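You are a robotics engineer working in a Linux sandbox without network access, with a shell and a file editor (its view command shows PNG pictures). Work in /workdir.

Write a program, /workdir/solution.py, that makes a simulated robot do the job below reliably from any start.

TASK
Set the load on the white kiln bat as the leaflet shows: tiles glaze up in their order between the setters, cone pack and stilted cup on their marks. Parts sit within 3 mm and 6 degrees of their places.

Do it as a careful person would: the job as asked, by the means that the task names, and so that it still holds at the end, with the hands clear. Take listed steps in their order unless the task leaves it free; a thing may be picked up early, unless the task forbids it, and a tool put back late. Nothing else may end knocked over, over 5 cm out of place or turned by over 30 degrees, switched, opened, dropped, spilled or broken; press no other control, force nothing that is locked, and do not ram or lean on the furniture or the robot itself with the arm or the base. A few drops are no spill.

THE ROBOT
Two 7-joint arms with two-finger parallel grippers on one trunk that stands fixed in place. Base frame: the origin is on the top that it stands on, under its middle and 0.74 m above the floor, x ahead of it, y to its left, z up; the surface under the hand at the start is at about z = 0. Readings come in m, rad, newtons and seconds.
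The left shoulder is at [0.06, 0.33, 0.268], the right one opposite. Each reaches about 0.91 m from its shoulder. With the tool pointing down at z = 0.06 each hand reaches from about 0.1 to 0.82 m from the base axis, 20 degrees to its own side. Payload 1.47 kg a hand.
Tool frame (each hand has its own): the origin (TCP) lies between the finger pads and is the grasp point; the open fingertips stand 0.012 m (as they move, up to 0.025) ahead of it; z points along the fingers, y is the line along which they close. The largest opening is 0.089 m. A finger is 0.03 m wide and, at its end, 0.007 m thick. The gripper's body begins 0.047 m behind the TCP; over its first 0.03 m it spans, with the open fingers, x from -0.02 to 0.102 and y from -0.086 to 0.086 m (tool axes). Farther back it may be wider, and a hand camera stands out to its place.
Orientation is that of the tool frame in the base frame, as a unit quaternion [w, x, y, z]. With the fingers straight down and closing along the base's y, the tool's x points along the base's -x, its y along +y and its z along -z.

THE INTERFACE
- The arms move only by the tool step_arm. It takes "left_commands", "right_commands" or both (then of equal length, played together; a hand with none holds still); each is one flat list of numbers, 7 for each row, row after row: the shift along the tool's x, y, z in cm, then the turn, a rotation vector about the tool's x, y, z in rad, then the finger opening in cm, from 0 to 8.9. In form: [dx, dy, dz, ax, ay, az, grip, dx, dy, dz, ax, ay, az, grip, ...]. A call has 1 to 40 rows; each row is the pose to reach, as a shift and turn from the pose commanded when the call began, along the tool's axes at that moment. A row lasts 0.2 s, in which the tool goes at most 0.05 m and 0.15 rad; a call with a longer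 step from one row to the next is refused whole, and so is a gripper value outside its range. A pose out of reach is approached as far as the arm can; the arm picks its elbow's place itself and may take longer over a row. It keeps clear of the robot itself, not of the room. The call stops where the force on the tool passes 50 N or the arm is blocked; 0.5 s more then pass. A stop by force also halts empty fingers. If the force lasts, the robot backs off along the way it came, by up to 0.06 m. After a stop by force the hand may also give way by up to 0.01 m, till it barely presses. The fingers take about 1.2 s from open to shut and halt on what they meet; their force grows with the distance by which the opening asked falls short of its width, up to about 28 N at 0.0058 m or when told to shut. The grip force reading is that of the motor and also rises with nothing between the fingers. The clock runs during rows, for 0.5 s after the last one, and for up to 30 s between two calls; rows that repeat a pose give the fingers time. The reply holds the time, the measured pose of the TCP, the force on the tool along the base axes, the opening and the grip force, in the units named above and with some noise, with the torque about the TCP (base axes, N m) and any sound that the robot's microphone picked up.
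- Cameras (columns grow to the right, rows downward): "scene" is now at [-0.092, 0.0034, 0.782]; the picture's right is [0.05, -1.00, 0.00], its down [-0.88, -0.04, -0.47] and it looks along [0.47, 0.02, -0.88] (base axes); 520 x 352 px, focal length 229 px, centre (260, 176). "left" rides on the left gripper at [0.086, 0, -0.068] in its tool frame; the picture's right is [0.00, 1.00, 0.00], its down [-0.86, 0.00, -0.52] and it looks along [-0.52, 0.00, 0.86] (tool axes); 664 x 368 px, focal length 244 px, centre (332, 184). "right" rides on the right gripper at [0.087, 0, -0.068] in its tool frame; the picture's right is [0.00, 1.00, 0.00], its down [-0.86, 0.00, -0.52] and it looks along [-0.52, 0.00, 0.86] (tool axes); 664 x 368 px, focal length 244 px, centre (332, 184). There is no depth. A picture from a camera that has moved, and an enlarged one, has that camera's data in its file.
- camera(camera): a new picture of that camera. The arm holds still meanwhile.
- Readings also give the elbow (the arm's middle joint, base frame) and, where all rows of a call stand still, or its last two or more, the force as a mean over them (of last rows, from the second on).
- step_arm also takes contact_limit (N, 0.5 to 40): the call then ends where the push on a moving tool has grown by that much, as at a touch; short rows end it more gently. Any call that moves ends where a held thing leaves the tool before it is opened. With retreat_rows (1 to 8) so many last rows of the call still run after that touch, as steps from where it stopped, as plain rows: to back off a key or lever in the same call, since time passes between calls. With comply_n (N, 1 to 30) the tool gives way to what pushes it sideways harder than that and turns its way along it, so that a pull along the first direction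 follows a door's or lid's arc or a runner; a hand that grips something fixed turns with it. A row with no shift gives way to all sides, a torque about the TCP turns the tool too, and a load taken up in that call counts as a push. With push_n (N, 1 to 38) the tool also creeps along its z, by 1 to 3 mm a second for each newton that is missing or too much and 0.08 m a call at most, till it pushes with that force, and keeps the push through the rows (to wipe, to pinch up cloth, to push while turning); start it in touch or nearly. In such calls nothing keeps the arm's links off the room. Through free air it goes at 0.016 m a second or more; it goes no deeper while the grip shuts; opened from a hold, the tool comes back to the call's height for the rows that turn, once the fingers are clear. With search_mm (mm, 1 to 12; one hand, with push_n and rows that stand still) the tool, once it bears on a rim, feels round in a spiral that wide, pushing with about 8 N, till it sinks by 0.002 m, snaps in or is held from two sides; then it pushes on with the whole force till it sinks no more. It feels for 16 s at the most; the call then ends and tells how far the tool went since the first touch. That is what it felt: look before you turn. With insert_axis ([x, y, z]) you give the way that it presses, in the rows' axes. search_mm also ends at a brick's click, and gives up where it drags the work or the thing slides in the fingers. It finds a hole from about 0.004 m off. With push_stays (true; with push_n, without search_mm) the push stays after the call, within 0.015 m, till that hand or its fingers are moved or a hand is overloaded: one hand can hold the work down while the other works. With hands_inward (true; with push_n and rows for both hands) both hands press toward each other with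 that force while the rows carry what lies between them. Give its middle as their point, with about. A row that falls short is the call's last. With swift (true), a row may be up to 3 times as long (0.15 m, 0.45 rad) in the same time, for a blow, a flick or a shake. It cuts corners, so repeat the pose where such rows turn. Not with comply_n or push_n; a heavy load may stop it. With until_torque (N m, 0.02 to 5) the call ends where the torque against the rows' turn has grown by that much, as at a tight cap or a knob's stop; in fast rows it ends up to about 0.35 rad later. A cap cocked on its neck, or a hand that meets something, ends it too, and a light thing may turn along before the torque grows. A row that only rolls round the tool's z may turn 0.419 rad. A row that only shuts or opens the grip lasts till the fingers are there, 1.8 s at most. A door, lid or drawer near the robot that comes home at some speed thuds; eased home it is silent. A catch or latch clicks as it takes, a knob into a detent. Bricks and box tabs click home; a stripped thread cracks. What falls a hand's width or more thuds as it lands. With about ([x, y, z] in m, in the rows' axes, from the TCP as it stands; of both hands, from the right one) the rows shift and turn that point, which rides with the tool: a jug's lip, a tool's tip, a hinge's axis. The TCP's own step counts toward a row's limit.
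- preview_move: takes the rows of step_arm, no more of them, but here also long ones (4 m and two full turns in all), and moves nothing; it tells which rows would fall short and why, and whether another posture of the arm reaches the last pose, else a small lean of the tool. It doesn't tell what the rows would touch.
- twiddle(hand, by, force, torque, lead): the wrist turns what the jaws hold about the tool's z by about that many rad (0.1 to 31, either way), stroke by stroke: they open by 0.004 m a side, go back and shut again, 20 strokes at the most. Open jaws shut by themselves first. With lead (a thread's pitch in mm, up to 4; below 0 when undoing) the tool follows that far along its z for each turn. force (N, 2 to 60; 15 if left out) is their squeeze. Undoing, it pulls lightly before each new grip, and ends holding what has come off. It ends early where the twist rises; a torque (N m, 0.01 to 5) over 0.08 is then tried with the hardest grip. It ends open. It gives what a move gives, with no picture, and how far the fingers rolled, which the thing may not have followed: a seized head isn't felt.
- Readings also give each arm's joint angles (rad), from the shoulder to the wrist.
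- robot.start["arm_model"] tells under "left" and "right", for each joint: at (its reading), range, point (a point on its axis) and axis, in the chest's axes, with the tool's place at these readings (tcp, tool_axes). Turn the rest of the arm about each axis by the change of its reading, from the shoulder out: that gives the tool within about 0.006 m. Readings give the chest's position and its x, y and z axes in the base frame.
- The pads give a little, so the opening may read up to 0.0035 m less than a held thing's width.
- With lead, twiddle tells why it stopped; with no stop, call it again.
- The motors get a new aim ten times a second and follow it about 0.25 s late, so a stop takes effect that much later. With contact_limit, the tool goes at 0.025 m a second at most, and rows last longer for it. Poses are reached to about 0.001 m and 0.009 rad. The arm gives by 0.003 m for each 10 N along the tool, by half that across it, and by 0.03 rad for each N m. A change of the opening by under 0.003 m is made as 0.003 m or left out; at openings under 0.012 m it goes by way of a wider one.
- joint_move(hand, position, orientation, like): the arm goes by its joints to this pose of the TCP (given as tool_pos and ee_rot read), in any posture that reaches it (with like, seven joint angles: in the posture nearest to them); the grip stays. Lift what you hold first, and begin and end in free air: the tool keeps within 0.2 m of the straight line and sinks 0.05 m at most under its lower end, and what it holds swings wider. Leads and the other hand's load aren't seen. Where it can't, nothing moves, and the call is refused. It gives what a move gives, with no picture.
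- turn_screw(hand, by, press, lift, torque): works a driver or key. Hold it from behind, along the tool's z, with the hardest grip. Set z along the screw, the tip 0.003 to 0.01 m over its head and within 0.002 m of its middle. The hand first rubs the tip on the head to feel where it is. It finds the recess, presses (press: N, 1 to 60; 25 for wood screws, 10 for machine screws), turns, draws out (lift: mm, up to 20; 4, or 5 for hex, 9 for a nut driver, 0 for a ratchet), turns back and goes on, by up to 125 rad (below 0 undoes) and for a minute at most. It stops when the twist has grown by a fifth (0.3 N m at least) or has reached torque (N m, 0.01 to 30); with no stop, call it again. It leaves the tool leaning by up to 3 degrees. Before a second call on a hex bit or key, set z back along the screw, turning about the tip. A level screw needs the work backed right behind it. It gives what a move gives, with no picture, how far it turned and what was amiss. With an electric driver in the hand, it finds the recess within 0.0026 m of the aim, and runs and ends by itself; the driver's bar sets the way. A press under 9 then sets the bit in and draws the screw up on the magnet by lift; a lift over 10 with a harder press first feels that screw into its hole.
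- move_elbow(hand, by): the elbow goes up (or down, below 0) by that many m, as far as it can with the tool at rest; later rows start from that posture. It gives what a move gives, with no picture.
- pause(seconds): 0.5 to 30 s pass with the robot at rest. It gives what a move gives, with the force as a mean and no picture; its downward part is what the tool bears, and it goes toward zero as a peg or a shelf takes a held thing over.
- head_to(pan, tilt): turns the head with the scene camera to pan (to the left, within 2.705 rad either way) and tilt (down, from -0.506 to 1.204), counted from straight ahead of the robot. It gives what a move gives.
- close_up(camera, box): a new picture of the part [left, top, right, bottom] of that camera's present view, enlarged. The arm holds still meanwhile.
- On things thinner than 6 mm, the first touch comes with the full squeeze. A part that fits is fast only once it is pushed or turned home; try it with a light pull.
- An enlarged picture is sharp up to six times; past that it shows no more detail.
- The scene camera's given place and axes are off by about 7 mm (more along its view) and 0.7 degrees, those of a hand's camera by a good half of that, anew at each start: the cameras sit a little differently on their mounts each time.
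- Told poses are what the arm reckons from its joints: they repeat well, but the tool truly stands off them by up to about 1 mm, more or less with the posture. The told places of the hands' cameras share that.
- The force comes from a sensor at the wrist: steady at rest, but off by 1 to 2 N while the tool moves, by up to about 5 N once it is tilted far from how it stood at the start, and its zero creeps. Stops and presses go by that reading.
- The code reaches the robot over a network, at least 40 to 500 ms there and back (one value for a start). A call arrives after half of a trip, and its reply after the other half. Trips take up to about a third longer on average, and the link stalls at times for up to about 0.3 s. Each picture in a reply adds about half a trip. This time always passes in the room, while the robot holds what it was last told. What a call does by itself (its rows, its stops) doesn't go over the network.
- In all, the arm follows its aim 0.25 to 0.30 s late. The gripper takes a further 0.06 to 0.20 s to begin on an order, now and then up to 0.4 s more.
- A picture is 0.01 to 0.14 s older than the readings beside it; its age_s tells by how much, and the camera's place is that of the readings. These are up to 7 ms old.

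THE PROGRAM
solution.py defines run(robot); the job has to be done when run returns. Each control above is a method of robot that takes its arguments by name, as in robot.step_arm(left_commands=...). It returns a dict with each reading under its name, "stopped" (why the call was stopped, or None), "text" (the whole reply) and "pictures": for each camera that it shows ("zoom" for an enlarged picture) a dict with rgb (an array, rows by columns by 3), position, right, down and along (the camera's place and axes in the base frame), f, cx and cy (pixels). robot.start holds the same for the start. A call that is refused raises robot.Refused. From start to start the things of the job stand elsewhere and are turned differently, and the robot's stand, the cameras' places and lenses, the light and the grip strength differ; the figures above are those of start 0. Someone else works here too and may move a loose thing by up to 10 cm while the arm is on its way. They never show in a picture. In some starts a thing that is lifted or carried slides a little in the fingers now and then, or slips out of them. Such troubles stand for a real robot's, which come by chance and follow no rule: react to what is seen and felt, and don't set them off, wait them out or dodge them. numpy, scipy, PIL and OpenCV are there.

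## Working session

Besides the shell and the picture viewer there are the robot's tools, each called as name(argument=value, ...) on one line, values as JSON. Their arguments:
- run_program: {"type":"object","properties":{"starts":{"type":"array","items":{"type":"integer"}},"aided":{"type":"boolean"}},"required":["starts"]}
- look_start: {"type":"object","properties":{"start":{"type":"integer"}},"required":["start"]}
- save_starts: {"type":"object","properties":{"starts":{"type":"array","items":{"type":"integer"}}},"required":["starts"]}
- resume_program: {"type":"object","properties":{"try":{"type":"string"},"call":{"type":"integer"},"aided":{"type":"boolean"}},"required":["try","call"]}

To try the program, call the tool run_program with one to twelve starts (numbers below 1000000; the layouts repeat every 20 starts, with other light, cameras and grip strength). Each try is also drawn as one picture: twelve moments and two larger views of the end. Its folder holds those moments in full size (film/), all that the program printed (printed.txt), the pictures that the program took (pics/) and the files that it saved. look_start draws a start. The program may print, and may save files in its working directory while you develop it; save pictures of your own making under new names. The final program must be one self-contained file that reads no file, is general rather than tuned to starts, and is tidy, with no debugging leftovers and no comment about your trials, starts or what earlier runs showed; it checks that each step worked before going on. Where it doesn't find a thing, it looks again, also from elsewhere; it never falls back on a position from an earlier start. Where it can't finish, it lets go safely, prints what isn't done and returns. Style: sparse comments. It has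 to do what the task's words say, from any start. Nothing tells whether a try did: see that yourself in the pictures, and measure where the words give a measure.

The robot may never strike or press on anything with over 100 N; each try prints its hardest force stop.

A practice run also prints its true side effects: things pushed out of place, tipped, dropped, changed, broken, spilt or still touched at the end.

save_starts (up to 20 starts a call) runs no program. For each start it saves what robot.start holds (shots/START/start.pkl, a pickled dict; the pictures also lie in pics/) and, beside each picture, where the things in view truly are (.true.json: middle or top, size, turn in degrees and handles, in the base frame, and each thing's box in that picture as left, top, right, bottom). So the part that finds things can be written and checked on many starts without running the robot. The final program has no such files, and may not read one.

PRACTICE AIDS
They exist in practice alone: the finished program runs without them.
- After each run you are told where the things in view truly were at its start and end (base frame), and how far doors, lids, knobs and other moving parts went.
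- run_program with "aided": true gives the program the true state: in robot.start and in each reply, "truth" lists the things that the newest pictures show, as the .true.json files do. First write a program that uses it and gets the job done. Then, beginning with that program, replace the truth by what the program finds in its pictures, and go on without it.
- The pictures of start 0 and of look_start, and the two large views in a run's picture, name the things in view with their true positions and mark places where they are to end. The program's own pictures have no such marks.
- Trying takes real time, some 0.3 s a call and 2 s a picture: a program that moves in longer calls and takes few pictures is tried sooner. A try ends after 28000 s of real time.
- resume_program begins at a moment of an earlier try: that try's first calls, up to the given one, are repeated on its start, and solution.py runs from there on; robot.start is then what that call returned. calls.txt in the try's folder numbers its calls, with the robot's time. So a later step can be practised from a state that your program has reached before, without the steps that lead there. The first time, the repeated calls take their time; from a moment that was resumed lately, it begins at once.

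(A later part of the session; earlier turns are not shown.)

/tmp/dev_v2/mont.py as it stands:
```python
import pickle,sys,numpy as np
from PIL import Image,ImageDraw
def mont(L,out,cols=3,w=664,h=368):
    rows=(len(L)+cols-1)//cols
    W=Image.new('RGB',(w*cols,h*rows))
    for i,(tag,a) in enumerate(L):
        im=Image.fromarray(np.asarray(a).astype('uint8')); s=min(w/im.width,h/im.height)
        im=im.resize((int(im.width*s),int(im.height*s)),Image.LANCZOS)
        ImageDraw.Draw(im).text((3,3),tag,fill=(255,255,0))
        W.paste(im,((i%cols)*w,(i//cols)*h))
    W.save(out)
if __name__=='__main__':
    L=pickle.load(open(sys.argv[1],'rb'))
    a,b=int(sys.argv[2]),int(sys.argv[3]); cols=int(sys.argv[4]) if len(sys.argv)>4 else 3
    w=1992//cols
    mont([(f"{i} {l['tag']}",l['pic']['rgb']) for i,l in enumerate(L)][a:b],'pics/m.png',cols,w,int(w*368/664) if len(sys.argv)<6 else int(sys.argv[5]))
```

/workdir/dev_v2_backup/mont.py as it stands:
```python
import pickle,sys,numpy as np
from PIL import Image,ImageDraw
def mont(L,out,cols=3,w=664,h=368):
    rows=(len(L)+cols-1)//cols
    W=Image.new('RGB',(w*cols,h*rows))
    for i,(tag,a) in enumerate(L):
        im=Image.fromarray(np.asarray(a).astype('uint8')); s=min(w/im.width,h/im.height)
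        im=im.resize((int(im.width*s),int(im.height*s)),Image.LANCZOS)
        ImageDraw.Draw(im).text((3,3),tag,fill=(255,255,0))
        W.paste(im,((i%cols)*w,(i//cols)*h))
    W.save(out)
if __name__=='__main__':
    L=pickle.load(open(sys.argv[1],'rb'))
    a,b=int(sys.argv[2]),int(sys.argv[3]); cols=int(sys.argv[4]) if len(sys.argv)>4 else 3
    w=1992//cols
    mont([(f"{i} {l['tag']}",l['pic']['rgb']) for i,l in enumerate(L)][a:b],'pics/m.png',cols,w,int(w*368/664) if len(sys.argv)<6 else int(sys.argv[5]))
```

```bash
cd /workdir; cat dev/p5_job.py
```

```text
# ---------------------------------------------------------------- the job

HOVER = 35 * MM
SURE = 0.5
TOLERANCE = 1.8 * MM, 3.5 * DEG
LAST_TOLERANCE = 2.6 * MM, 5 * DEG


class Mishap(Exception):
    """Something went wrong that another attempt may put right."""


class Stuck(Exception):
    """The job cannot go on."""


class Thing:
    def __init__(self, part, pose):
        self.part, self.pose = part, pose
        self.seat = None  # its pose on the bat, once it is set

    @property
    def boxes(self):
        return posed(self.pose, self.part.boxes)

    @property
    def corners(self):
        return apply(self.pose, self.part.corners)


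class Load:
    """A thing in a hand. The grip is the tool's pose in the thing's frame."""

    def __init__(self, thing, arm, grip, bias=np.eye(4)):
        self.thing, self.part, self.origin = thing, thing.part, thing.pose
        self.arm, self.grip, self.bias = arm, grip, bias

    @property
    def pose(self):
        return self.arm.pose @ inv(self.grip)


class Step:
    def __init__(self, part, x, y, z):
        self.part, self.place = part, flat(x * MM, y * MM, z)
        self.thing = None

    @property
    def done(self):
        return self.thing is not None and self.thing.seat is not None

    def error(self, seat):
        """Distance and angle by which this pose on the bat misses the place."""
        off = inv(self.place) @ seat
        return norm(off[:3, 3]), self.part.turn(off)


class Plan:
    """The arm, its tool's pose in the part's frame, and the part's symmetric turns at both ends."""

    def __init__(self, cost, arm, grasp, opening, at_pick, at_goal):
        self.cost, self.arm, self.grasp, self.opening = cost, arm, grasp, opening
        self.at_pick, self.at_goal = at_pick, at_goal


def steps_for(order):
    steps = []
    for tier, glaze in enumerate(order):
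        if tier:
            steps.append(Step(SETTER, STACK_X, 0, (tier - 1) * TIER))
        steps.append(Step(TILES[glaze], STACK_X, 0, tier * TIER))
    return steps + [Step(CONES, *CONES_AT, 0), Step(STILT, *CUP_AT, 0), Step(CUP, *CUP_AT, STILT_HEIGHT)]


def grasps(part):
    """Tool poses in the part's frame, each with what it costs."""
    leans = {SETTER: (0, 0.25, -0.25, 0.45, -0.45), STILT: (0,)}.get(part, (0, 0.25, -0.25))
    for heading in (0, np.pi)[:1 + part.fold % 2]:
        for lean in leans:
            tip = frame(part.hold + (0, 0, 0.015 * abs(lean)))
            yield tip @ hand_pose(0, 0, 0, heading, lean) @ frame((0, 0, -tip_reach(part.width))), 12 * abs(lean)


def standoff(part):
    return max(0.06, part.height + 0.015)


def strain(arm, T):
    """How awkward this pose is for the arm."""
    r = arm.polar(T @ frame((0, 0, -0.27)))[0]
    wrist = abs(arm.polar(T)[2])
    if not 0.16 < r < 0.70 or wrist > WRIST:
        return np.inf
    return (max(0.25 - r, 0) / 0.025) ** 2 + (max(r - 0.55, 0) / 0.08) ** 2 + (max(wrist - 2.0, 0) / 0.5) ** 2


class Job:
    def __init__(self, robot):
        self.robot = robot
        self.scene = Camera(robot, 'scene')
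        self.arms = [Arm(robot, 'left'), Arm(robot, 'right')]
        self.bat = self.leaflet = self.load = None
        self.things, self.steps = [], []
        self.vacated = []  # places on the board from which parts were taken
        self.setbacks = []  # (arm, tool pose, cost) of what did not work in this step
        self.last_seen = {}

    # ------------------------------------------------------------ what is known

    def others(self, thing=None):
        return [t for t in self.things + [self.bat] if t not in (thing, None)]

    def boxes(self, but=None):
        return [b for t in self.others(but) for b in t.boxes]

    def blinds(self, thing):
        """What may hide the thing."""
        return [b for t in self.others(thing) if t is not self.bat and apart(t.pose, thing.pose) < 0.25
                for b in t.boxes]

    def leaflet_boxes(self):
        return [] if self.leaflet is None else posed(self.leaflet, LEAFLET)

    def loose(self, part=None):
        return [t for t in self.things if t.seat is None and part in (None, t.part)]

    def missing(self):
        wanted = [step.part for step in self.steps]
        for thing in self.things:
            wanted.remove(thing.part)
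        return wanted

    def heights(self, part):
        """Where the part's origin may lie: on its usual supports, on the bat, on the table or the stack."""
        pins = part.rest[-1] - BOARD_TOP
        tops = [t.pose[2, 3] + TIER for t in self.things if t.part is SETTER and t.seat is not None]
        return list(part.rest) + [z + pins for z in [BAT_TOP, 0] + sorted(tops)[-1:]]

    def move_bat(self, T):
        self.bat.pose = T
        for thing in self.things:
            if thing.seat is not None:
                thing.pose = T @ thing.seat

    def is_free(self, part, T, but=None):
        """No known thing stands where this one is thought to be."""
        if clearance(apply(T, part.cloud[::7]), self.leaflet_boxes()) < 0:
            return False
        rivals = [t for t in self.others(but) if t.part is part or {t.part, part} == {SETTER, STILT}]
        return all(apart(T, t.pose) > 0.3 * (part.radius + t.part.radius) or T[2, 3] - t.pose[2, 3] > 0.03
                   for t in rivals)

    def forget(self, thing):
        self.things.remove(thing)
        self.last_seen[thing.part] = thing.pose
        for step in self.steps:
            if step.thing is thing:
                step.thing = None

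    # ------------------------------------------------------------ moving about

    def route(self, arm, start, goal, load=None):
        """Poses from start to goal over everything; a load is kept as low as is safe."""
        cloud = hand_cloud(load.part.width if load else round(max(arm.opening, arm.gap), 2))[::2]
        margin, step = (12 * MM, 0.016) if load else (25 * MM, 0.03)
        boxes = [b for t in self.others(load and load.thing) for b in posed(t.pose, [t.part.bounds])]
        boxes += self.leaflet_boxes() + [box(-2000, 2000, -2000, 2000, 0, RAIL_TOP / MM)]
        path = arm.sweep(start, goal, step)
        if load:
            cloud = np.vstack([cloud, apply(inv(load.grip), load.part.cloud)])
            path = [lifted(T, min(start[2, 3], goal[2, 3]) - T[2, 3]) for T in path[:-1]] + [goal]
        z = np.array([start[2, 3]] + [T[2, 3] + rise_needed(apply(T, cloud), boxes, margin) for T in path])
        z = np.maximum(z, np.maximum(np.r_[z[1:], 0], np.r_[0, z[:-1]]))
        z = np.minimum(np.maximum.accumulate(z), np.maximum.accumulate(z[::-1])[::-1])
        z = (z - 0.018 * abs(np.subtract.outer(*[np.arange(len(z))] * 2))).max(1)
        path = [lifted(T, height - T[2, 3]) for T, height in zip([start] + path, z)]
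        return line(start, path[0], step) + path[1:] + line(path[-1], goal, step) + [goal]

    def travel(self, arm, goal, roughly=False):
        stopped = arm.play(self.route(arm, arm.pose, goal, self.load if self.load and self.load.arm is arm else None))
        self.expect(arm, None if roughly and stopped == SHORT else stopped)

    def expect(self, arm, stopped):
        """Raises if the load has gone or the move was cut short."""
        if self.load and self.load.arm.gap < self.load.part.width - 5 * MM:
            lost, self.load = self.load, None
            lost.thing.pose = lost.pose
            self.forget(lost.thing)
            raise Mishap('it slipped out of the fingers')
        if stopped:
            raise Mishap(f'the {arm.name} arm stopped: {stopped[:80]}')

    def park(self, arm):
        if not arm.parked:
            if not arm.cramped:
                self.travel(arm, arm.parking(), roughly=True)
            if arm.cramped:
                arm.unwind()
            arm.raise_elbow()
            arm.parked = True

    def use(self, arm):
        for other in self.arms:
            if other is not arm:
                self.park(other)

    def view_over(self, T, height):
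        """The arm that has brought its camera over the place, or None."""
        def cost(option):
            rise = rise_needed(apply(option[1], hand_cloud(OPEN)), self.leaflet_boxes(), 0.03)
            return strain(*option) + option[0].parked + 100 * rise

        arm, pose = min(((arm, hand_pose(*T[:2, 3], height, arm.polar(T)[1] + turn) @ frame((-0.03, 0, 0)))
                         for arm in self.arms for turn in (-1.6, 0, 1.6, -2.4, 2.4)), key=cost)
        if cost((arm, pose)) > 20:
            return None
        self.use(arm)
        self.travel(arm, pose, roughly=True)
        return arm

    # ------------------------------------------------------------ looking

    def find_bat_and_leaflet(self):
        for head in (None, (0, 0.95), (0.4, 1.05), (-0.4, 1.05)):
            if head:
                self.robot.head_to(pan=head[0], tilt=head[1])
            for rough, _ in search(self.scene.whole(), BAT, BAT_TOP, (0.1, 0.65, -0.55, 0.55), 3):
                if not self.bat:
                    view = self.scene.around(rough[:3, 3] + grid((-170, 170), (-170, 170), (0,)))
                    for T, sure in detect(view, BAT, near(rough, 0.06), BAT.rest, ANY_HEIGHT)[:1]:
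                        if sure > SURE:
                            self.bat = Thing(BAT, levelled(T, BAT_TOP))
            for aside in (0, 0.25, -0.25) if self.bat else ():
                zone = self.bat.pose[:3, 3] + (0, aside, 0) + grid((180, 480), (-300, 300), (0, 220))
                order, self.leaflet = read_leaflet(self.scene.around(zone)) or (None, None)
                if order:
                    return order
        raise Stuck('the leaflet could not be read' if self.bat else 'the kiln bat was not found')

    def sight_bat(self, view, give=LEVEL):
        """The bat's pose as this picture shows it, or None."""
        blinds = self.blinds(self.bat)
        T, quality = fit(view, BAT, self.bat.pose, give, 8 * MM, blinds)
        if quality < 0.7:
            T, quality = best([(T, quality)] + detect(view, BAT, near(T, 0.13), BAT.rest, give, blinds))
        return T if quality > SURE else None

    def calibrate(self, arm):
        """Finds how the hand's camera truly sits, from four views of the bat."""
        self.use(arm)
        shots = []
        for wrist, height, lean in ((1.9, 0.17, 0), (0, 0.2, 0.35), (0, 0.15, 0), (-1.9, 0.16, 0)):
            over = hand_pose(*self.bat.pose[:2, 3], height, arm.polar(self.bat.pose)[1] - arm.side * wrist)
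            self.travel(arm, over @ frame((0.1 * lean - 0.035, 0, 0), rot((0, lean, 0))), roughly=True)
            view = arm.around(self.bat.corners) if shots else arm.whole()
            T = self.sight_bat(view, LOOSE)
            if T is not None:
                shots.append((view, T))
                self.move_bat(levelled(T, BAT_TOP))
        fix, bat, misfit = camera_seat(shots) if len(shots) == 4 else (None, None, np.inf)
        if misfit > 5:
            raise Mishap('the views of the bat do not agree')
        arm.fix = fix
        self.move_bat(levelled(bat, BAT_TOP))
        return True

    def align_scene(self):
        """Corrects the head camera's given place by the bat, which the hands have measured."""
        view = self.scene.around(self.bat.corners)
        for seen, sure in detect(view, BAT, near(self.bat.pose, 0.03), BAT.rest, ANY_HEIGHT)[:1]:
            if sure > SURE and alike(seen, self.bat.pose, 0.04, 3 * DEG):
                shift = self.bat.pose @ inv(seen)
                self.scene.fix = inv(view.told) @ shift @ view.T
                self.leaflet = levelled(shift @ self.leaflet, 0)

    def outlooks(self, spot):
        """Groups of (picture, area), first of the spot, then of all the work top, then from the hands."""
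        middle = self.bat.pose
        for height in (0.17, 0.26) if spot is not None else ():
            arm = self.view_over(spot, max(height, spot[2, 3] + 0.08))
            if arm:
                yield [(arm.whole(), near(spot, 0.18))]
        for arm in self.arms:
            self.park(arm)
        windows = [frame(middle[:3, 3] + (0.05, aside, 0)) for aside in (-0.27, 0, 0.27)]
        yield [(self.scene.around(apply(W, grid((-200, 200), (-200, 200), (0,)))), near(W, 0.22)) for W in windows]
        for ahead, aside in itertools.product((0.03, 0.14, -0.05), (0.2, -0.2, 0)):
            spot = frame(middle[:3, 3] + (ahead, aside, 0))
            arm = self.view_over(spot, 0.24)
            if arm:
                yield [(arm.whole(), near(spot, 0.24))]

    def sightings(self, view, area, part):
        """Poses of the part in this picture; one that was lost may lie anyhow."""
        if part not in self.last_seen:
            return detect(view, part, area, part.rest, count=4)
        heights, blinds = self.heights(part), [b for t in self.things for b in t.boxes]
        found = detect(view, part, area, heights, blinds=blinds, count=4)
        found = [(T, sure) for T, sure in found if self.is_free(part, T)]
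        if found and found[0][1] > 0.85:
            return found
        rough = [T for T, _ in found[:1] + search(view, part, part.rest[-1] + 10 * MM, area) if self.is_free(part, T)]
        settled = [settle(view, part, T, heights, blinds) for T in rough[:3]]
        return found + [(T, sure) for T, sure in settled if sure > 0.62]

    def hunt(self, spot=None):
        """Looks for the missing parts until all are found or there is nowhere left to look."""
        for group in self.outlooks(spot):
            for part in dict.fromkeys(self.missing()):
                found = [pair for view, area in group for pair in self.sightings(view, area, part)]
                for T, sure in sorted(found, key=lambda pair: -pair[1]):
                    if sure > SURE and part in self.missing() and self.is_free(part, T):
                        self.things.append(Thing(part, T))
            if not self.missing():
                return

    def refresh(self, view, things):
        """Follows those of the things that the picture shows elsewhere."""
        for thing in things:
            if not view.shows(view.project(thing.pose[:3, 3]), 10) or view.pixel(thing.pose) > 1.5 * MM:
                continue
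            part, blinds = thing.part, self.blinds(thing)
            T, quality = fit(view, part, thing.pose, reach=8 * MM, blinds=blinds)
            if quality < 0.7:
                moved = [(P, sure) for P, sure in detect(view, part, near(thing.pose, 0.13), part.rest, blinds=blinds)
                         if self.is_free(part, P, thing) and (apart(P, thing.pose) > 0.02 or part.turn(inv(P) @ thing.pose) > 0.1)]
                T, quality = best([(T, quality)] + moved)
            if quality > 0.65 and not alike(T, thing.pose, 2 * MM, 3 * DEG):
                thing.pose = T

    def measure(self, arm, thing):
        """Looks closely at the thing from where the hand is; forgets it if it is not there."""
        view, blinds = arm.around(thing.corners), self.blinds(thing)
        heights = [thing.pose[2, 3]] + self.heights(thing.part)
< truncated lines 335-357 >
... * MM, 3)):
                    hand = apply(tool, hand_cloud(part.width + spare))
                    room = clearance(hand, boxes)
                    if room > 1.5 * MM and hand[:, 2].min() > floor:
                        crowding = (max(10 * MM - room, 0) / (4 * MM)) ** 2
                        table[-1].append((turn, tool, part.width + spare, cost + crowding))
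                        break
        return table

    def effort(self, arm, tool):
        return strain(arm, tool) + sum(cost for a, T, cost in self.setbacks if a is arm and alike(T, tool, 0.02, 0.15))

    def plan(self, thing, start, goal):
        """The easiest way to take the thing from start to goal in one grasp, or None."""
        plans = []
        for (grasp, price), picks, puts in zip(grasps(thing.part), self.stations(thing, start), self.stations(thing, goal)):
            for arm in self.arms:
                ends = [(turn, arm.polar(tool), opening, cost + self.effort(arm, tool)) for turn, tool, opening, cost in puts]
                for at_pick, tool, opening, cost in picks:
                    pick = arm.polar(tool)
                    cost += price + self.effort(arm, tool) + 0.5 * arm.parked + 0.3 * abs(pick[2] - arm.polar(arm.pose)[2])
                    plans += [Plan(cost + more + 0.4 * abs((put - pick)[1:].sum()), arm, grasp, (opening, release), at_pick, at_goal)
                              for at_goal, put, release, more in ends]
        return min((p for p in plans if p.cost < 40), key=lambda p: p.cost, default=None)

    def reachable_plan(self, thing, goal):
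        """The easiest plan whose whole way the arm can follow, or None."""
        for _ in range(16):
            plan = self.plan(thing, thing.pose, goal)
            if not plan:
                break
            arm = plan.arm
            self.use(arm)
            arm.opening = plan.opening[0]
            pick, put = thing.pose @ plan.at_pick @ plan.grasp, goal @ plan.at_goal @ plan.grasp
            above, hover = lifted(pick, standoff(thing.part)), lifted(put, HOVER)
            carry = self.route(arm, pick, hover, Load(thing, arm, plan.grasp))
            reached = arm.legs_in_reach([self.route(arm, arm.pose, above), line(above, pick, 0.01), carry, line(hover, put, 0.01)])
            if reached == 4:
                return plan
            self.setbacks += [(arm, pick, (20, 20, 5, 0)[reached]), (arm, put, (0, 0, 5, 20)[reached])]
        return None

    def spots(self, thing):
        """Free places on the board at which the thing could be put down."""
        own = [thing.pose] if abs(thing.pose[2, 3] - thing.part.rest[-1]) < MM else []
        for T in own + self.vacated:
            for yaw in np.arange(0, 2 * np.pi / (thing.part.fold or 12), np.pi / 4):
                spot = flat(T[0, 3], T[1, 3], thing.part.rest[-1], yaw)
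                if clearance(apply(spot, thing.part.cloud), self.boxes(thing)) > 8 * MM:
                    yield spot

    def in_the_way(self, thing, goal):
        cloud = apply(goal, thing.part.cloud)
        return [t for t in self.loose() if t is not thing and clearance(cloud, t.boxes) < 3 * MM]

    def detour(self, thing, goal):
        """A (thing, spot) whose moving makes the step possible: a turn of the thing, or a neighbour's removal."""
        blocking = self.in_the_way(thing, goal)
        routes = []
        for spot in () if blocking else self.spots(thing):
            first = self.plan(thing, thing.pose, spot)
            second = first and self.plan(thing, spot, goal)
            if second:
                routes.append((first.cost + second.cost, thing, spot))
        neighbours = sorted((t for t in self.loose() if t is not thing),
                            key=lambda t: min(apart(t.pose, thing.pose), apart(t.pose, goal)) - t.part.radius)
        for other in () if routes else blocking or neighbours[:2]:
            for spot in self.spots(other):
                plan = min(apart(spot, thing.pose), apart(spot, goal)) > 0.13 and self.plan(other, other.pose, spot)
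                if plan:
                    routes.append((plan.cost, other, spot))
            if routes:
                break
        if not routes:
            self.setbacks = []
            self.forget(thing)
            raise Mishap('no hand can take it to its place')
        return min(routes, key=lambda route: route[0])[1:]

    # ------------------------------------------------------------ handling

    def approach(self, thing, goal):
        """Brings a hand over the thing and finds it exactly; gives the plan, or None if there is none."""
        for _ in range(4):
            plan = self.reachable_plan(thing, goal)
            if not plan:
                return None
            arm, expected = plan.arm, thing.pose
            tool = expected @ plan.at_pick @ plan.grasp
            try:
                self.travel(arm, lifted(tool, standoff(thing.part)))
            except Mishap:
                self.setbacks.append((arm, tool, 10))
                raise
            self.refresh(arm.whole(), self.loose())
            if apart(thing.pose, expected) < 0.03:
                self.measure(arm, thing)
            again = self.plan(thing, thing.pose, goal)
            if again and again.arm is arm and alike(tool, thing.pose @ again.at_pick @ again.grasp, 0.015, 0.2):
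                return again
        raise Mishap('it does not keep still')

    def pick(self, thing, plan):
        arm, part = plan.arm, thing.part
        thing.pose = thing.pose @ plan.at_pick
        tool = thing.pose @ plan.grasp
        level = tilt_of(thing.pose) < DEG
        above = lifted(tool, arm.pose[2, 3] - tool[2, 3])
        before = thing.pose @ frame((0, 0, 0.02)) @ plan.grasp
        way = line(above, tool, 5 * MM) if level else line(above, before, 5 * MM) + line(before, tool, 5 * MM)
        self.setbacks.append((arm, tool, 6))
        arm.opening = plan.opening[0]
        self.expect(arm, arm.play(line(arm.pose, above, 5 * MM) + way + [tool], contact_limit=5))
        arm.jaws(part.width - 8 * MM)
        if abs(arm.gap - part.width) > 4 * MM:
            raise Mishap('the fingers did not close on it')
        view = arm.around(thing.corners)
        T, quality = fit(view, part, thing.pose, LEVEL if level else LOOSE)
        if quality < 0.35 or apart(T, thing.pose) > 8 * MM:
            raise Mishap('it does not sit rightly in the fingers')
        self.setbacks.pop()
        if level and abs(T[2, 3] - part.rest[-1]) < MM and part not in TILES.values():
            self.vacated.append(T)
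        thing.pose = T
        self.load = Load(thing, arm, inv(T) @ arm.pose, inv(fit(view, part, T, GRIPPED)[0]) @ T)
        self.expect(arm, arm.move(lifted(arm.pose, 0.02), 8 * MM))

    def regauge(self):
        """Measures again how the load sits in the fingers, as it may have slid."""
        load = self.load
        arm, part, T = load.arm, load.part, load.pose
        view = arm.around(apply(T, part.corners))
        free, quality = fit(view, part, T, GRIPPED)
        if quality < 0.7:
            pads = arm.pose @ frame((0, 0, tip_reach(part.width) - 8 * MM))
            guesses = [pads @ frame((x, 0, z), rot((0, a, 0))) @ inv(pads) @ T
                       for x in (-6 * MM, 0, 6 * MM) for z in (0, 6 * MM) for a in (-0.2, 0, 0.2)]
            free, quality = best([(free, quality)] + [fit(view, part, guess, GRIPPED) for guess in guesses])
        if quality > 0.4:
            free = free @ load.bias
            sagged, _ = fit(view, part, lifted(T, free[2, 3] - T[2, 3]), SAGGED)
            load.grip = inv(sagged if alike(sagged, free, 2 * MM, 2 * DEG) else free) @ arm.pose
        load.thing.pose = load.pose

    def sight_place(self, view, step):
        """Where the step's part has to go, from its support as this picture shows it."""
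        below = [s.thing for s in self.steps if s.part is SETTER and s.done and step.place[0, 3] < 0][-1:]
        for support in below:
            T, quality = fit(view, SETTER, support.pose, blinds=self.load.thing.boxes)
            if quality > SURE:
                self.move_bat(levelled(T @ inv(support.seat), BAT_TOP))
                off = inv(support.seat) @ step.place
                shift = np.clip(off[:2, 3], -0.6 * MM, 0.6 * MM)
                turn = np.clip(wrap(yaw_of(off), np.pi), -0.4 * DEG, 0.4 * DEG)
                return T @ flat(*shift, TIER, yaw_of(off) - wrap(yaw_of(off), np.pi) + turn)
        T = self.sight_bat(view)
        if T is None:
            raise Mishap('the bat is not where it was')
        self.move_bat(T)
        return T @ step.place

    def lower(self, goal):
        """Lowers the load till it touches; tells whether that was at the goal's height."""
        arm, tool = self.load.arm, goal @ self.load.grip
        stopped = arm.move(lifted(tool, 12 * MM), 5 * MM, contact_limit=4)
        for _ in range(1 if stopped else 2):
            self.expect(arm, None)
            stopped = arm.move(lifted(tool, -6 * MM), 2 * MM, contact_limit=3)
            self.expect(arm, None)
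            if stopped and stopped != SHORT and arm.pose[2, 3] - tool[2, 3] < 1.8 * MM:
                return True
        return False

    def release(self, opening):
        load, self.load = self.load, None
        load.thing.pose = load.pose
        load.arm.jaws(opening)
        self.expect(load.arm, load.arm.rise(standoff(load.part)))

    def put(self, plan, goal, step=None):
        arm, load = plan.arm, self.load
        for _ in range(7):
            hover = lifted(goal @ plan.at_goal @ load.grip, HOVER)
            self.travel(arm, hover)
            self.regauge()
            if step:
                goal = self.sight_place(arm.whole(), step)
            if not alike(hover, lifted(goal @ plan.at_goal @ load.grip, HOVER), 4 * MM, 3 * DEG):
                continue
            if self.lower(goal @ plan.at_goal):
                self.release(plan.opening[1])
                load.thing.pose = goal @ plan.at_goal
                return
            self.expect(arm, arm.move(lifted(arm.pose, 0.02), 8 * MM))
        raise Mishap('it does not settle on its place')

    def inspect(self, arm, steps, tolerance):
        """Measures the steps' parts on the bat; a step is done only if its part is within the tolerance."""
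        view = arm.whole()
        T = self.sight_bat(view)
        if T is not None:
            self.move_bat(T)
        self.refresh(view, [t for t in self.loose() if all(t is not step.thing for step in steps)])
        for step in steps:
            self.measure(arm, step.thing)
            seat = inv(self.bat.pose) @ step.thing.pose
            distance, angle = step.error(seat)
            step.thing.seat = seat if distance < tolerance[0] and angle < tolerance[1] else None
            if not step.done:
                raise Mishap(f'the {step.part.name} sits {distance / MM:.1f} mm and {angle / DEG:.1f} degrees off')

    def attempt(self, step):
        """One go at the step; tells whether it is done."""
        for part, spot in list(self.last_seen.items()):
            self.hunt(spot)
            del self.last_seen[part]
        if not self.loose(step.part):
            self.last_seen[step.part] = None
            raise Mishap('it was not found')
        goal = self.bat.pose @ step.place
        thing = step.thing = step.thing or min(self.loose(step.part), key=lambda t: apart(t.pose, goal))
        plan = not self.in_the_way(thing, goal) and self.approach(thing, goal)
        if plan:
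            if not all(np.less(step.error(inv(self.bat.pose) @ thing.pose), TOLERANCE)):
                self.pick(thing, plan)
                self.put(plan, goal, step)
            self.inspect(plan.arm, [step], TOLERANCE)
            plan.arm.raise_elbow()
        else:
            thing, spot = self.detour(thing, goal)
            plan = self.approach(thing, spot)
            if plan:
                self.pick(thing, plan)
                self.put(plan, spot)
        return step.done

    def review(self):
        """Checks the parts that show on the finished load."""
        arm = self.view_over(self.bat.pose @ frame((0.03, 0, 0)), 0.24)
        if arm:
            self.inspect(arm, [s for s in self.steps[-4:] if s.part is not STILT], LAST_TOLERANCE)
        return True

    def recover(self):
        """Empties the hand and takes it up, clear of the work."""
        if self.load:
            load = self.load
            unfit = apart(load.origin, self.bat.pose) < 0.1 or tilt_of(load.origin) > DEG
            spot = next(self.spots(load.thing), load.origin) if unfit else load.origin
            self.travel(load.arm, lifted(spot @ load.grip, 0.015), roughly=True)
            self.lower(spot)
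            self.release(load.part.width + 12 * MM)
        for arm in self.arms:
            if not arm.parked:
                if arm.opening < arm.gap - MM or self.last_seen:
                    arm.jaws(min(arm.gap + 14 * MM, OPEN))
                if arm.pose[2, 3] < 0.2:
                    arm.rise(0.06)
                if arm.cramped:
                    self.park(arm)

    def persist(self, name, action, *args):
        """Repeats the action, clearing up after each mishap, until it tells that it is done."""
        self.setbacks, tidy = [], True
        for _ in range(10):
            try:
                if not tidy:
                    self.recover()
                tidy = True
                if action(*args):
                    return
            except (Mishap, self.robot.Refused) as mishap:
                print(f'{name}: {mishap}')
                tidy = False
        raise Stuck(f'gave up on the {name}')

    def clear_hands(self):
        for arm in self.arms:
            self.park(arm)
        return True

    def survey(self):
        self.clear_hands()
        self.align_scene()
        self.hunt()
        return True

    def advance(self):
        """Does the steps that are open, in their order, and then checks the whole."""
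        for step in self.steps:
            if not step.done:
                self.persist(step.part.name, self.attempt, step)
        return self.review()

    def do(self):
        self.persist('hands', self.clear_hands)
        self.steps = steps_for(self.find_bat_and_leaflet())
        for arm in self.arms:
            self.persist(f'{arm.name} camera', self.calibrate, arm)
        self.persist('survey', self.survey)
        self.persist('load', self.advance)


def run(robot):
    job = Job(robot)
    try:
        job.do()
        print('The load is set.')
    except Stuck as trouble:
        undone = ', '.join(step.part.name for step in job.steps if not step.done)
        print(f'Stopped: {trouble}. Not done: {undone or ("the last check" if job.steps else "the whole load")}.')
    try:
        job.persist('hands', lambda: (job.load and job.recover()) or job.clear_hands())
    except Stuck as trouble:
        print(f'Stopped: {trouble}.')
```

```bash
cd /workdir; sed -n 328,362p dev/p5_job.py; cat dev/t17.py; cat dev/rep.sh dev/brief.sh; cat dev/t9.py; ls runs | tail -30
```

```text
            if quality > 0.65 and not alike(T, thing.pose, 2 * MM, 3 * DEG):
                thing.pose = T

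    def measure(self, arm, thing):
        """Looks closely at the thing from where the hand is; forgets it if it is not there."""
        view, blinds = arm.around(thing.corners), self.blinds(thing)
        heights = [thing.pose[2, 3]] + self.heights(thing.part)
        T, quality = settle(view, thing.part, thing.pose, heights, blinds)
        if quality < 0.7:
            for rough, _ in detect(view, thing.part, near(thing.pose, 0.03), heights[:1], blinds=blinds)[:1]:
                T, quality = best([(T, quality), settle(view, thing.part, rough, heights, blinds)])
        if quality < SURE:
            self.forget(thing)
            raise Mishap(f'the {thing.part.name} is not where it was')
        thing.pose = T

    # ------------------------------------------------------------ planning

    def stations(self, thing, pose):
        """For each grasp, the part's turns at this pose that leave the hand room, with opening and cost."""
        part = thing.part
        floor = apply(pose, part.cloud)[:, 2].min() + MM
        boxes = [(B, half) for B, half in self.boxes(thing) + self.leaflet_boxes()
                 if B[2, 3] + abs(B[2, :3]) @ half > floor and apart(B, pose) - norm(half) < 0.15]
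        table = []
        for grasp, _ in grasps(part):
            table.append([])
            for turn in part.turns():
                tool = pose @ turn @ grasp
                for spare, cost in ((16 * MM, 0), (9 * MM, 3)):
                    hand = apply(tool, hand_cloud(part.width + spare))
                    room = clearance(hand, boxes)
                    if room > 1.5 * MM and hand[:, 2].min() > floor:
                        crowding = (max(10 * MM - room, 0) / (4 * MM)) ** 2
                        table[-1].append((turn, tool, part.width + spare, cost + crowding))
exec(open('/workdir/dev/dbg.py').read())
from PIL import Image
def views_of(R,calls):
    out=[]
    for c in calls:
        p=R.pic(c); f=R.files[R.piccalls.index(c)]
        name='left' if 'left' in f else 'right'
        fx=None
        for r in R.fits:
            if r[1]>26 and r[1] in R.piccalls and name in R.files[R.piccalls.index(r[1])]:
                fx=inv(View(R.pic(r[1])).told)@r[3]; break
        v=View(p,fx,gains=white_balance(loadpic(R.d+f'/pics/000_{name}.png')))
        mount=frame((0.086,0,-0.068),np.array([[0,-.857,-.515],[1,0,0],[0,-.515,.857]]))
        v.blinds=posed(v.told@inv(mount),finger_boxes(0.056)); out.append(v)
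    return out
def case(run,calls,part,spot,setters=()):
    R=Run(run); vs=views_of(R,calls); t0=time.time()
    bl=[b for T in setters for b in posed(T,SETTER.boxes)]
    T,q=detect_tumbled(vs,part,near(frame(spot),.15),(BOARD_TOP,BAT_TOP),bl,lambda T:True)
    tr=[t for t in R.truth(calls[0]) if partof(t['name']) is part]
    c=apply(T,part.bounds[0][:3,3]) if T is not None else np.zeros(3)
    tr=min(tr,key=lambda t:norm(t['centre']-c))
    print(run,part.name,T is not None and show(T),'centre',c*1e3,'q',round(q,2),'true',tr['centre'],tr['tilt'],f'{time.time()-t0:.1f}s')
    ims=[crop(draw(v,part,T,bl),v,part,T) for v in vs] if T is not None else []
    return [cv2.resize(i,(260,220)) for i in ims if i.size]
if __name__=='__main__':
    for run,a,b in (('017_start1',118,130),('017_start5',106,125),('017_start9',145,178),('017_start9',540,570),('017_start14',312,325)):
        R=Run(run); print(run,[(c,np.round(R.pic(c)['position']*1e3 if 0 else np.array(R.pic(c)['position'])*1e3).astype(int).tolist()) for c in R.piccalls if a<=c<=b and 'zoom' not in R.files[R.piccalls.index(c)]])
#!/bin/bash
cd /workdir; for d in $(ls -d runs/$1_start* | sort -t t -k3 -n); do echo "== $d $(grep SEAT $d/log.txt | grep -oE 'err [0-9.]+mm' | cut -c5-7 | tr '\n' ' ')"; grep -E "NEWPOS|PREVIEW|ELBOW|REFUSED|SOUND|\] +! attempt|< lower False|< refresh.*\+[0-9][0-9]|> detour|fell short" $d/log.txt | cut -c1-${2:-170}; done
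#!/bin/bash
# brief.sh RUN FROM TO : log lines between calls, shortened
awk -v a=$2 -v b=$3 '{n=substr($0,2,4)+0; if(n>=a&&n<=b) print}' /workdir/runs/$1/log.txt | grep -vE "${4:-sight_bat|PREVIEW|NEWPOS}" | sed -E -e 's/lag\[[^]]*\]//' -e 's/ +\[[-0-9., ]*\]$//' -e "s/\{'contact_limit': /{/" -e 's/STOP stopped in/STOP/' -e 's/^\[ *([0-9]+) +[0-9.]+\] */\1 /' -e 's/F\[[^]]*\]//' -e 's/ t0\.0\)/)/g' | cut -c1-${5:-150}
exec(open('/workdir/dev/dbg.py').read())
# planner on all layouts
class R: pass
for s in range(20):
    r=R(); r.start=pickle.load(open(f'shots/{s}/start.pkl','rb')); j=Job(r)
    for a in j.arms: a.parked=True
    for t in json.load(open(f'shots/{s}/pics/000_scene.true.json'))['things']:
        p,T=truepose(t)
        if p is BAT: j.bat=Thing(p,T)
        elif p: j.things.append(Thing(p,T))
        elif 'leaflet' in t['name']: j.leaflet=flat(*t['centre'][:2],0,(t['yaw']+90)*DEG)@frame((-.0965,0,0))
    j.steps=steps_for(GLAZES); out=[]; t0=time.time()
    for st in j.steps:
        g=j.bat.pose@st.place; th=min(j.loose(st.part),key=lambda t:apart(t.pose,g)); p=j.plan(th,th.pose,g)
        if not p:
            t2,sp=j.detour(th,g); out.append(f'DETOUR {t2.part.name}{show(sp)}'); t2.pose=sp; p=j.plan(th,th.pose,g)
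        out.append(f"{st.part.name[:3]}:{p.arm.name[0]}{p.cost:.0f}"+('L' if tilt_of(p.grasp@POINT_DOWN)>.1 else '')+('n' if min(p.opening)<st.part.width+.01 else '')+f"@{yaw_of(p.at_goal@p.grasp)/DEG:.0f}")
        if st.part not in TILES.values(): j.vacated.append(th.pose)
        th.seat=st.place; th.pose=g; st.thing=th
    print(s,' '.join(out),round(time.time()-t0,1))
011_start3
011_start5
011_start6
011_start8
012_start20
012_start21
012_start27
012_start31
012_start34
012_start35
012_start36
012_start37
012_start38
012_start39
016_start42
016_start43
016_start44
016_start45
016_start46
016_start47
016_start48
016_start49
016_start50
016_start51
016_start52
016_start53
017_start1
017_start14
017_start5
017_start9
```

View /workdir/start0/pics/000_scene.png

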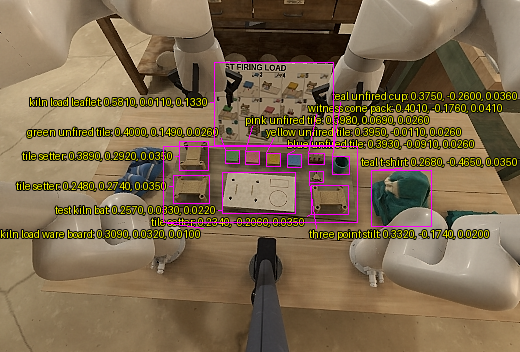

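```bash
cd /workdir; cat dev/dbg.py; python3 - <<'E'
import json
for s in (0,1,5):
    print(s)
    for t in json.load(open(f'shots/{s}/pics/000_scene.true.json'))['things']:
        print('  ',t['name'][:40],t.get('centre') or t.get('top'),t.get('size'),t.get('yaw'))
E
```

```text
import sys,pickle,json,glob,os,time
sys.path.insert(0,'/workdir/dev')
exec(''.join(open(f).read() for f in sorted(glob.glob('/workdir/dev/p[0-9]_*.py'))))
from mont import mont
np.set_printoptions(precision=2,suppress=True,linewidth=200)
def show(T): return f"({T[0,3]*1e3:.1f},{T[1,3]*1e3:.1f},{T[2,3]*1e3:.1f}) yaw {yaw_of(T)/DEG:.1f} tilt {tilt_of(T)/DEG:.1f}"
def draw(view,part,T,blinds=(),im=None,s=2):
    if im is None: im=cv2.resize(np.clip(view.rgb,0,255).astype('uint8'),None,fx=s,fy=s,interpolation=cv2.INTER_CUBIC)
    tight=max(0.45*MM/view.pixel(T),1.0)
    f=match(view,part,T,2*tight,blinds,False)
    if not f: return im
    P,n,e,sure,main=f; uv=view.project(apply(T,P)); r=((uv-e)*n).sum(1)
    for a,rr,su in zip(uv,r,sure):
        cv2.circle(im,(int(a[0]*s*16-8),int(a[1]*s*16-8)),20,(0,255,0) if abs(rr)<tight and su>.3 else (255,0,0),-1,cv2.LINE_AA,4)
    return im
def partof(n):
    if 'bat' in n: return BAT
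    if 'setter' in n: return SETTER
    if 'unfired tile' in n: return TILES[n.split()[0]]
    if 'cone' in n: return CONES
    if 'stilt' in n: return STILT
    if 'cup' in n: return CUP
def truepose(t):
    p=partof(t['name'])
    if p is None: return None,None
    z=t['foot_top_z'][0]+{BAT:0.016,SETTER:0.006}.get(p,0)
    T=flat(t['centre'][0],t['centre'][1],z,t['yaw']*DEG)
    if p is STILT: T=T@frame((0,-0.004,0))
    return p,T
def loadpic(path):
    from PIL import Image
    d=json.load(open(path[:-4]+'.json')); d['rgb']=np.array(Image.open(path).convert('RGB')); return d
ALL={p.name:p for p in [BAT,SETTER,CONES,STILT,CUP,*TILES.values()]}
class Run:
    def __init__(s,d):
        s.d=d=glob.glob(f'/workdir/runs/{d}*')[0]; s.rec=pickle.load(open(d+'/rec.pkl','rb'))
        s.files=sorted(f for f in glob.glob(d+'/pics/*.png') if not os.path.basename(f).startswith('000'))
        calls=[l for l in open(d+'/calls.txt') if l.strip()]
        s.piccalls=[i+1 for i,l in enumerate([l for l in calls if l.strip()[0].isdigit()]) if 'camera' in l or 'close_up' in l]
        s.fits=[r for r in s.rec if r[0]=='fit']
    def pic(s,call): return loadpic(s.files[s.piccalls.index(call)])
    def view(s,r):
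        v=View(s.pic(r[1])); v.T=r[3]; v.blinds=r[4]; return v
    def at(s,call,name=None): return [r for r in s.fits if r[1]==call and (name is None or name in r[2])]
    def truth(s,call): return [r for r in s.rec if r[0]=='truth' and r[1]<=call][-1][2]
def crop(im,view,part,T,s=2,pad=20):
    uv=view.project(apply(T,part.corners))*s; lo=np.maximum(uv.min(0).astype(int)-pad,0); hi=uv.max(0).astype(int)+pad
    return im[lo[1]:hi[1],lo[0]:hi[0]]
0
   test kiln bat [0.257, 0.033, 0.022] [0.25, 0.136, 0.019] -92.0
   blue unfired tile [0.393, -0.091, 0.026] [0.05, 0.05, 0.012] -92.0
   tile setter [0.248, 0.274, 0.035] [0.109, 0.091, 0.045] -88.0
   yellow unfired tile [0.395, -0.011, 0.026] [0.05, 0.05, 0.012] -92.0
   tile setter [0.389, 0.292, 0.035] [0.109, 0.091, 0.045] -177.0
   green unfired tile [0.4, 0.149, 0.026] [0.05, 0.05, 0.012] -92.0
   tile setter [0.234, -0.206, 0.035] [0.109, 0.091, 0.045] -87.0
   pink unfired tile [0.398, 0.069, 0.026] [0.05, 0.05, 0.012] -92.0
   witness cone pack [0.401, -0.176, 0.041] [0.056, 0.022, 0.058] -92.0
   three point stilt [0.332, -0.174, 0.02] [0.051, 0.044, 0.015] -92.0
   teal unfired cup [0.375, -0.26, 0.036] [0.054, 0.051, 0.048] -92.0
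   kiln load ware board [0.309, 0.032, 0.01] [0.68, 0.26, 0.02] -92.0
   kiln load leaflet [0.581, 0.011, 0.133] [0.42, 0.193, 0.265] -89.0
   teal t-shirt [0.268, -0.465, 0.035] None None
1
   test kiln bat [0.249, 0.021, 0.022] [0.25, 0.136, 0.019] -84.0
   blue unfired tile [0.401, -0.083, 0.026] [0.05, 0.05, 0.012] -84.0
   tile setter [0.208, 0.258, 0.035] [0.109, 0.091, 0.045] -80.0
   yellow unfired tile [0.393, -0.004, 0.026] [0.05, 0.05, 0.012] -84.0
   tile setter [0.336, 0.282, 0.035] [0.109, 0.091, 0.045] -90.0
   green unfired tile [0.376, 0.155, 0.026] [0.05, 0.05, 0.012] -84.0
   tile setter [0.259, -0.219, 0.035] [0.109, 0.091, 0.045] -79.0
   pink unfired tile [0.384, 0.076, 0.026] [0.05, 0.05, 0.012] -84.0
   witness cone pack [0.421, -0.167, 0.041] [0.056, 0.022, 0.058] -84.0
   three point stilt [0.352, -0.174, 0.02] [0.051, 0.044, 0.015] -84.0
   teal unfired cup [0.407, -0.254, 0.036] [0.054, 0.051, 0.048] -84.0
   kiln load leaflet [0.59, 0.046, 0.133] [0.42, 0.193, 0.265] -91.0
   kiln load ware board [0.301, 0.027, 0.01] [0.68, 0.26, 0.02] -84.0
   teal t-shirt [0.268, -0.465, 0.035] None None
5
   test kiln bat [0.307, 0.13, 0.022] [0.25, 0.136, 0.019] -92.0
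   blue unfired tile [0.442, 0.005, 0.026] [0.05, 0.05, 0.012] -92.0
   tile setter [0.301, 0.371, 0.035] [0.109, 0.091, 0.045] -88.0
   yellow unfired tile [0.446, 0.085, 0.026] [0.05, 0.05, 0.012] -92.0
   tile setter [0.452, 0.418, 0.035] [0.109, 0.091, 0.045] -15.0
   green unfired tile [0.452, 0.245, 0.026] [0.05, 0.05, 0.012] -92.0
   tile setter [0.282, -0.109, 0.035] [0.109, 0.091, 0.045] -87.0
   pink unfired tile [0.449, 0.165, 0.026] [0.05, 0.05, 0.012] -92.0
   witness cone pack [0.449, -0.08, 0.041] [0.056, 0.022, 0.058] -92.0
   three point stilt [0.38, -0.078, 0.02] [0.051, 0.044, 0.015] -92.0
   teal unfired cup [0.423, -0.164, 0.036] [0.054, 0.051, 0.048] -92.0
   kiln load leaflet [0.627, 0.088, 0.133] [0.42, 0.193, 0.265] -89.0
   kiln load ware board [0.359, 0.128, 0.01] [0.68, 0.26, 0.02] -92.0
```

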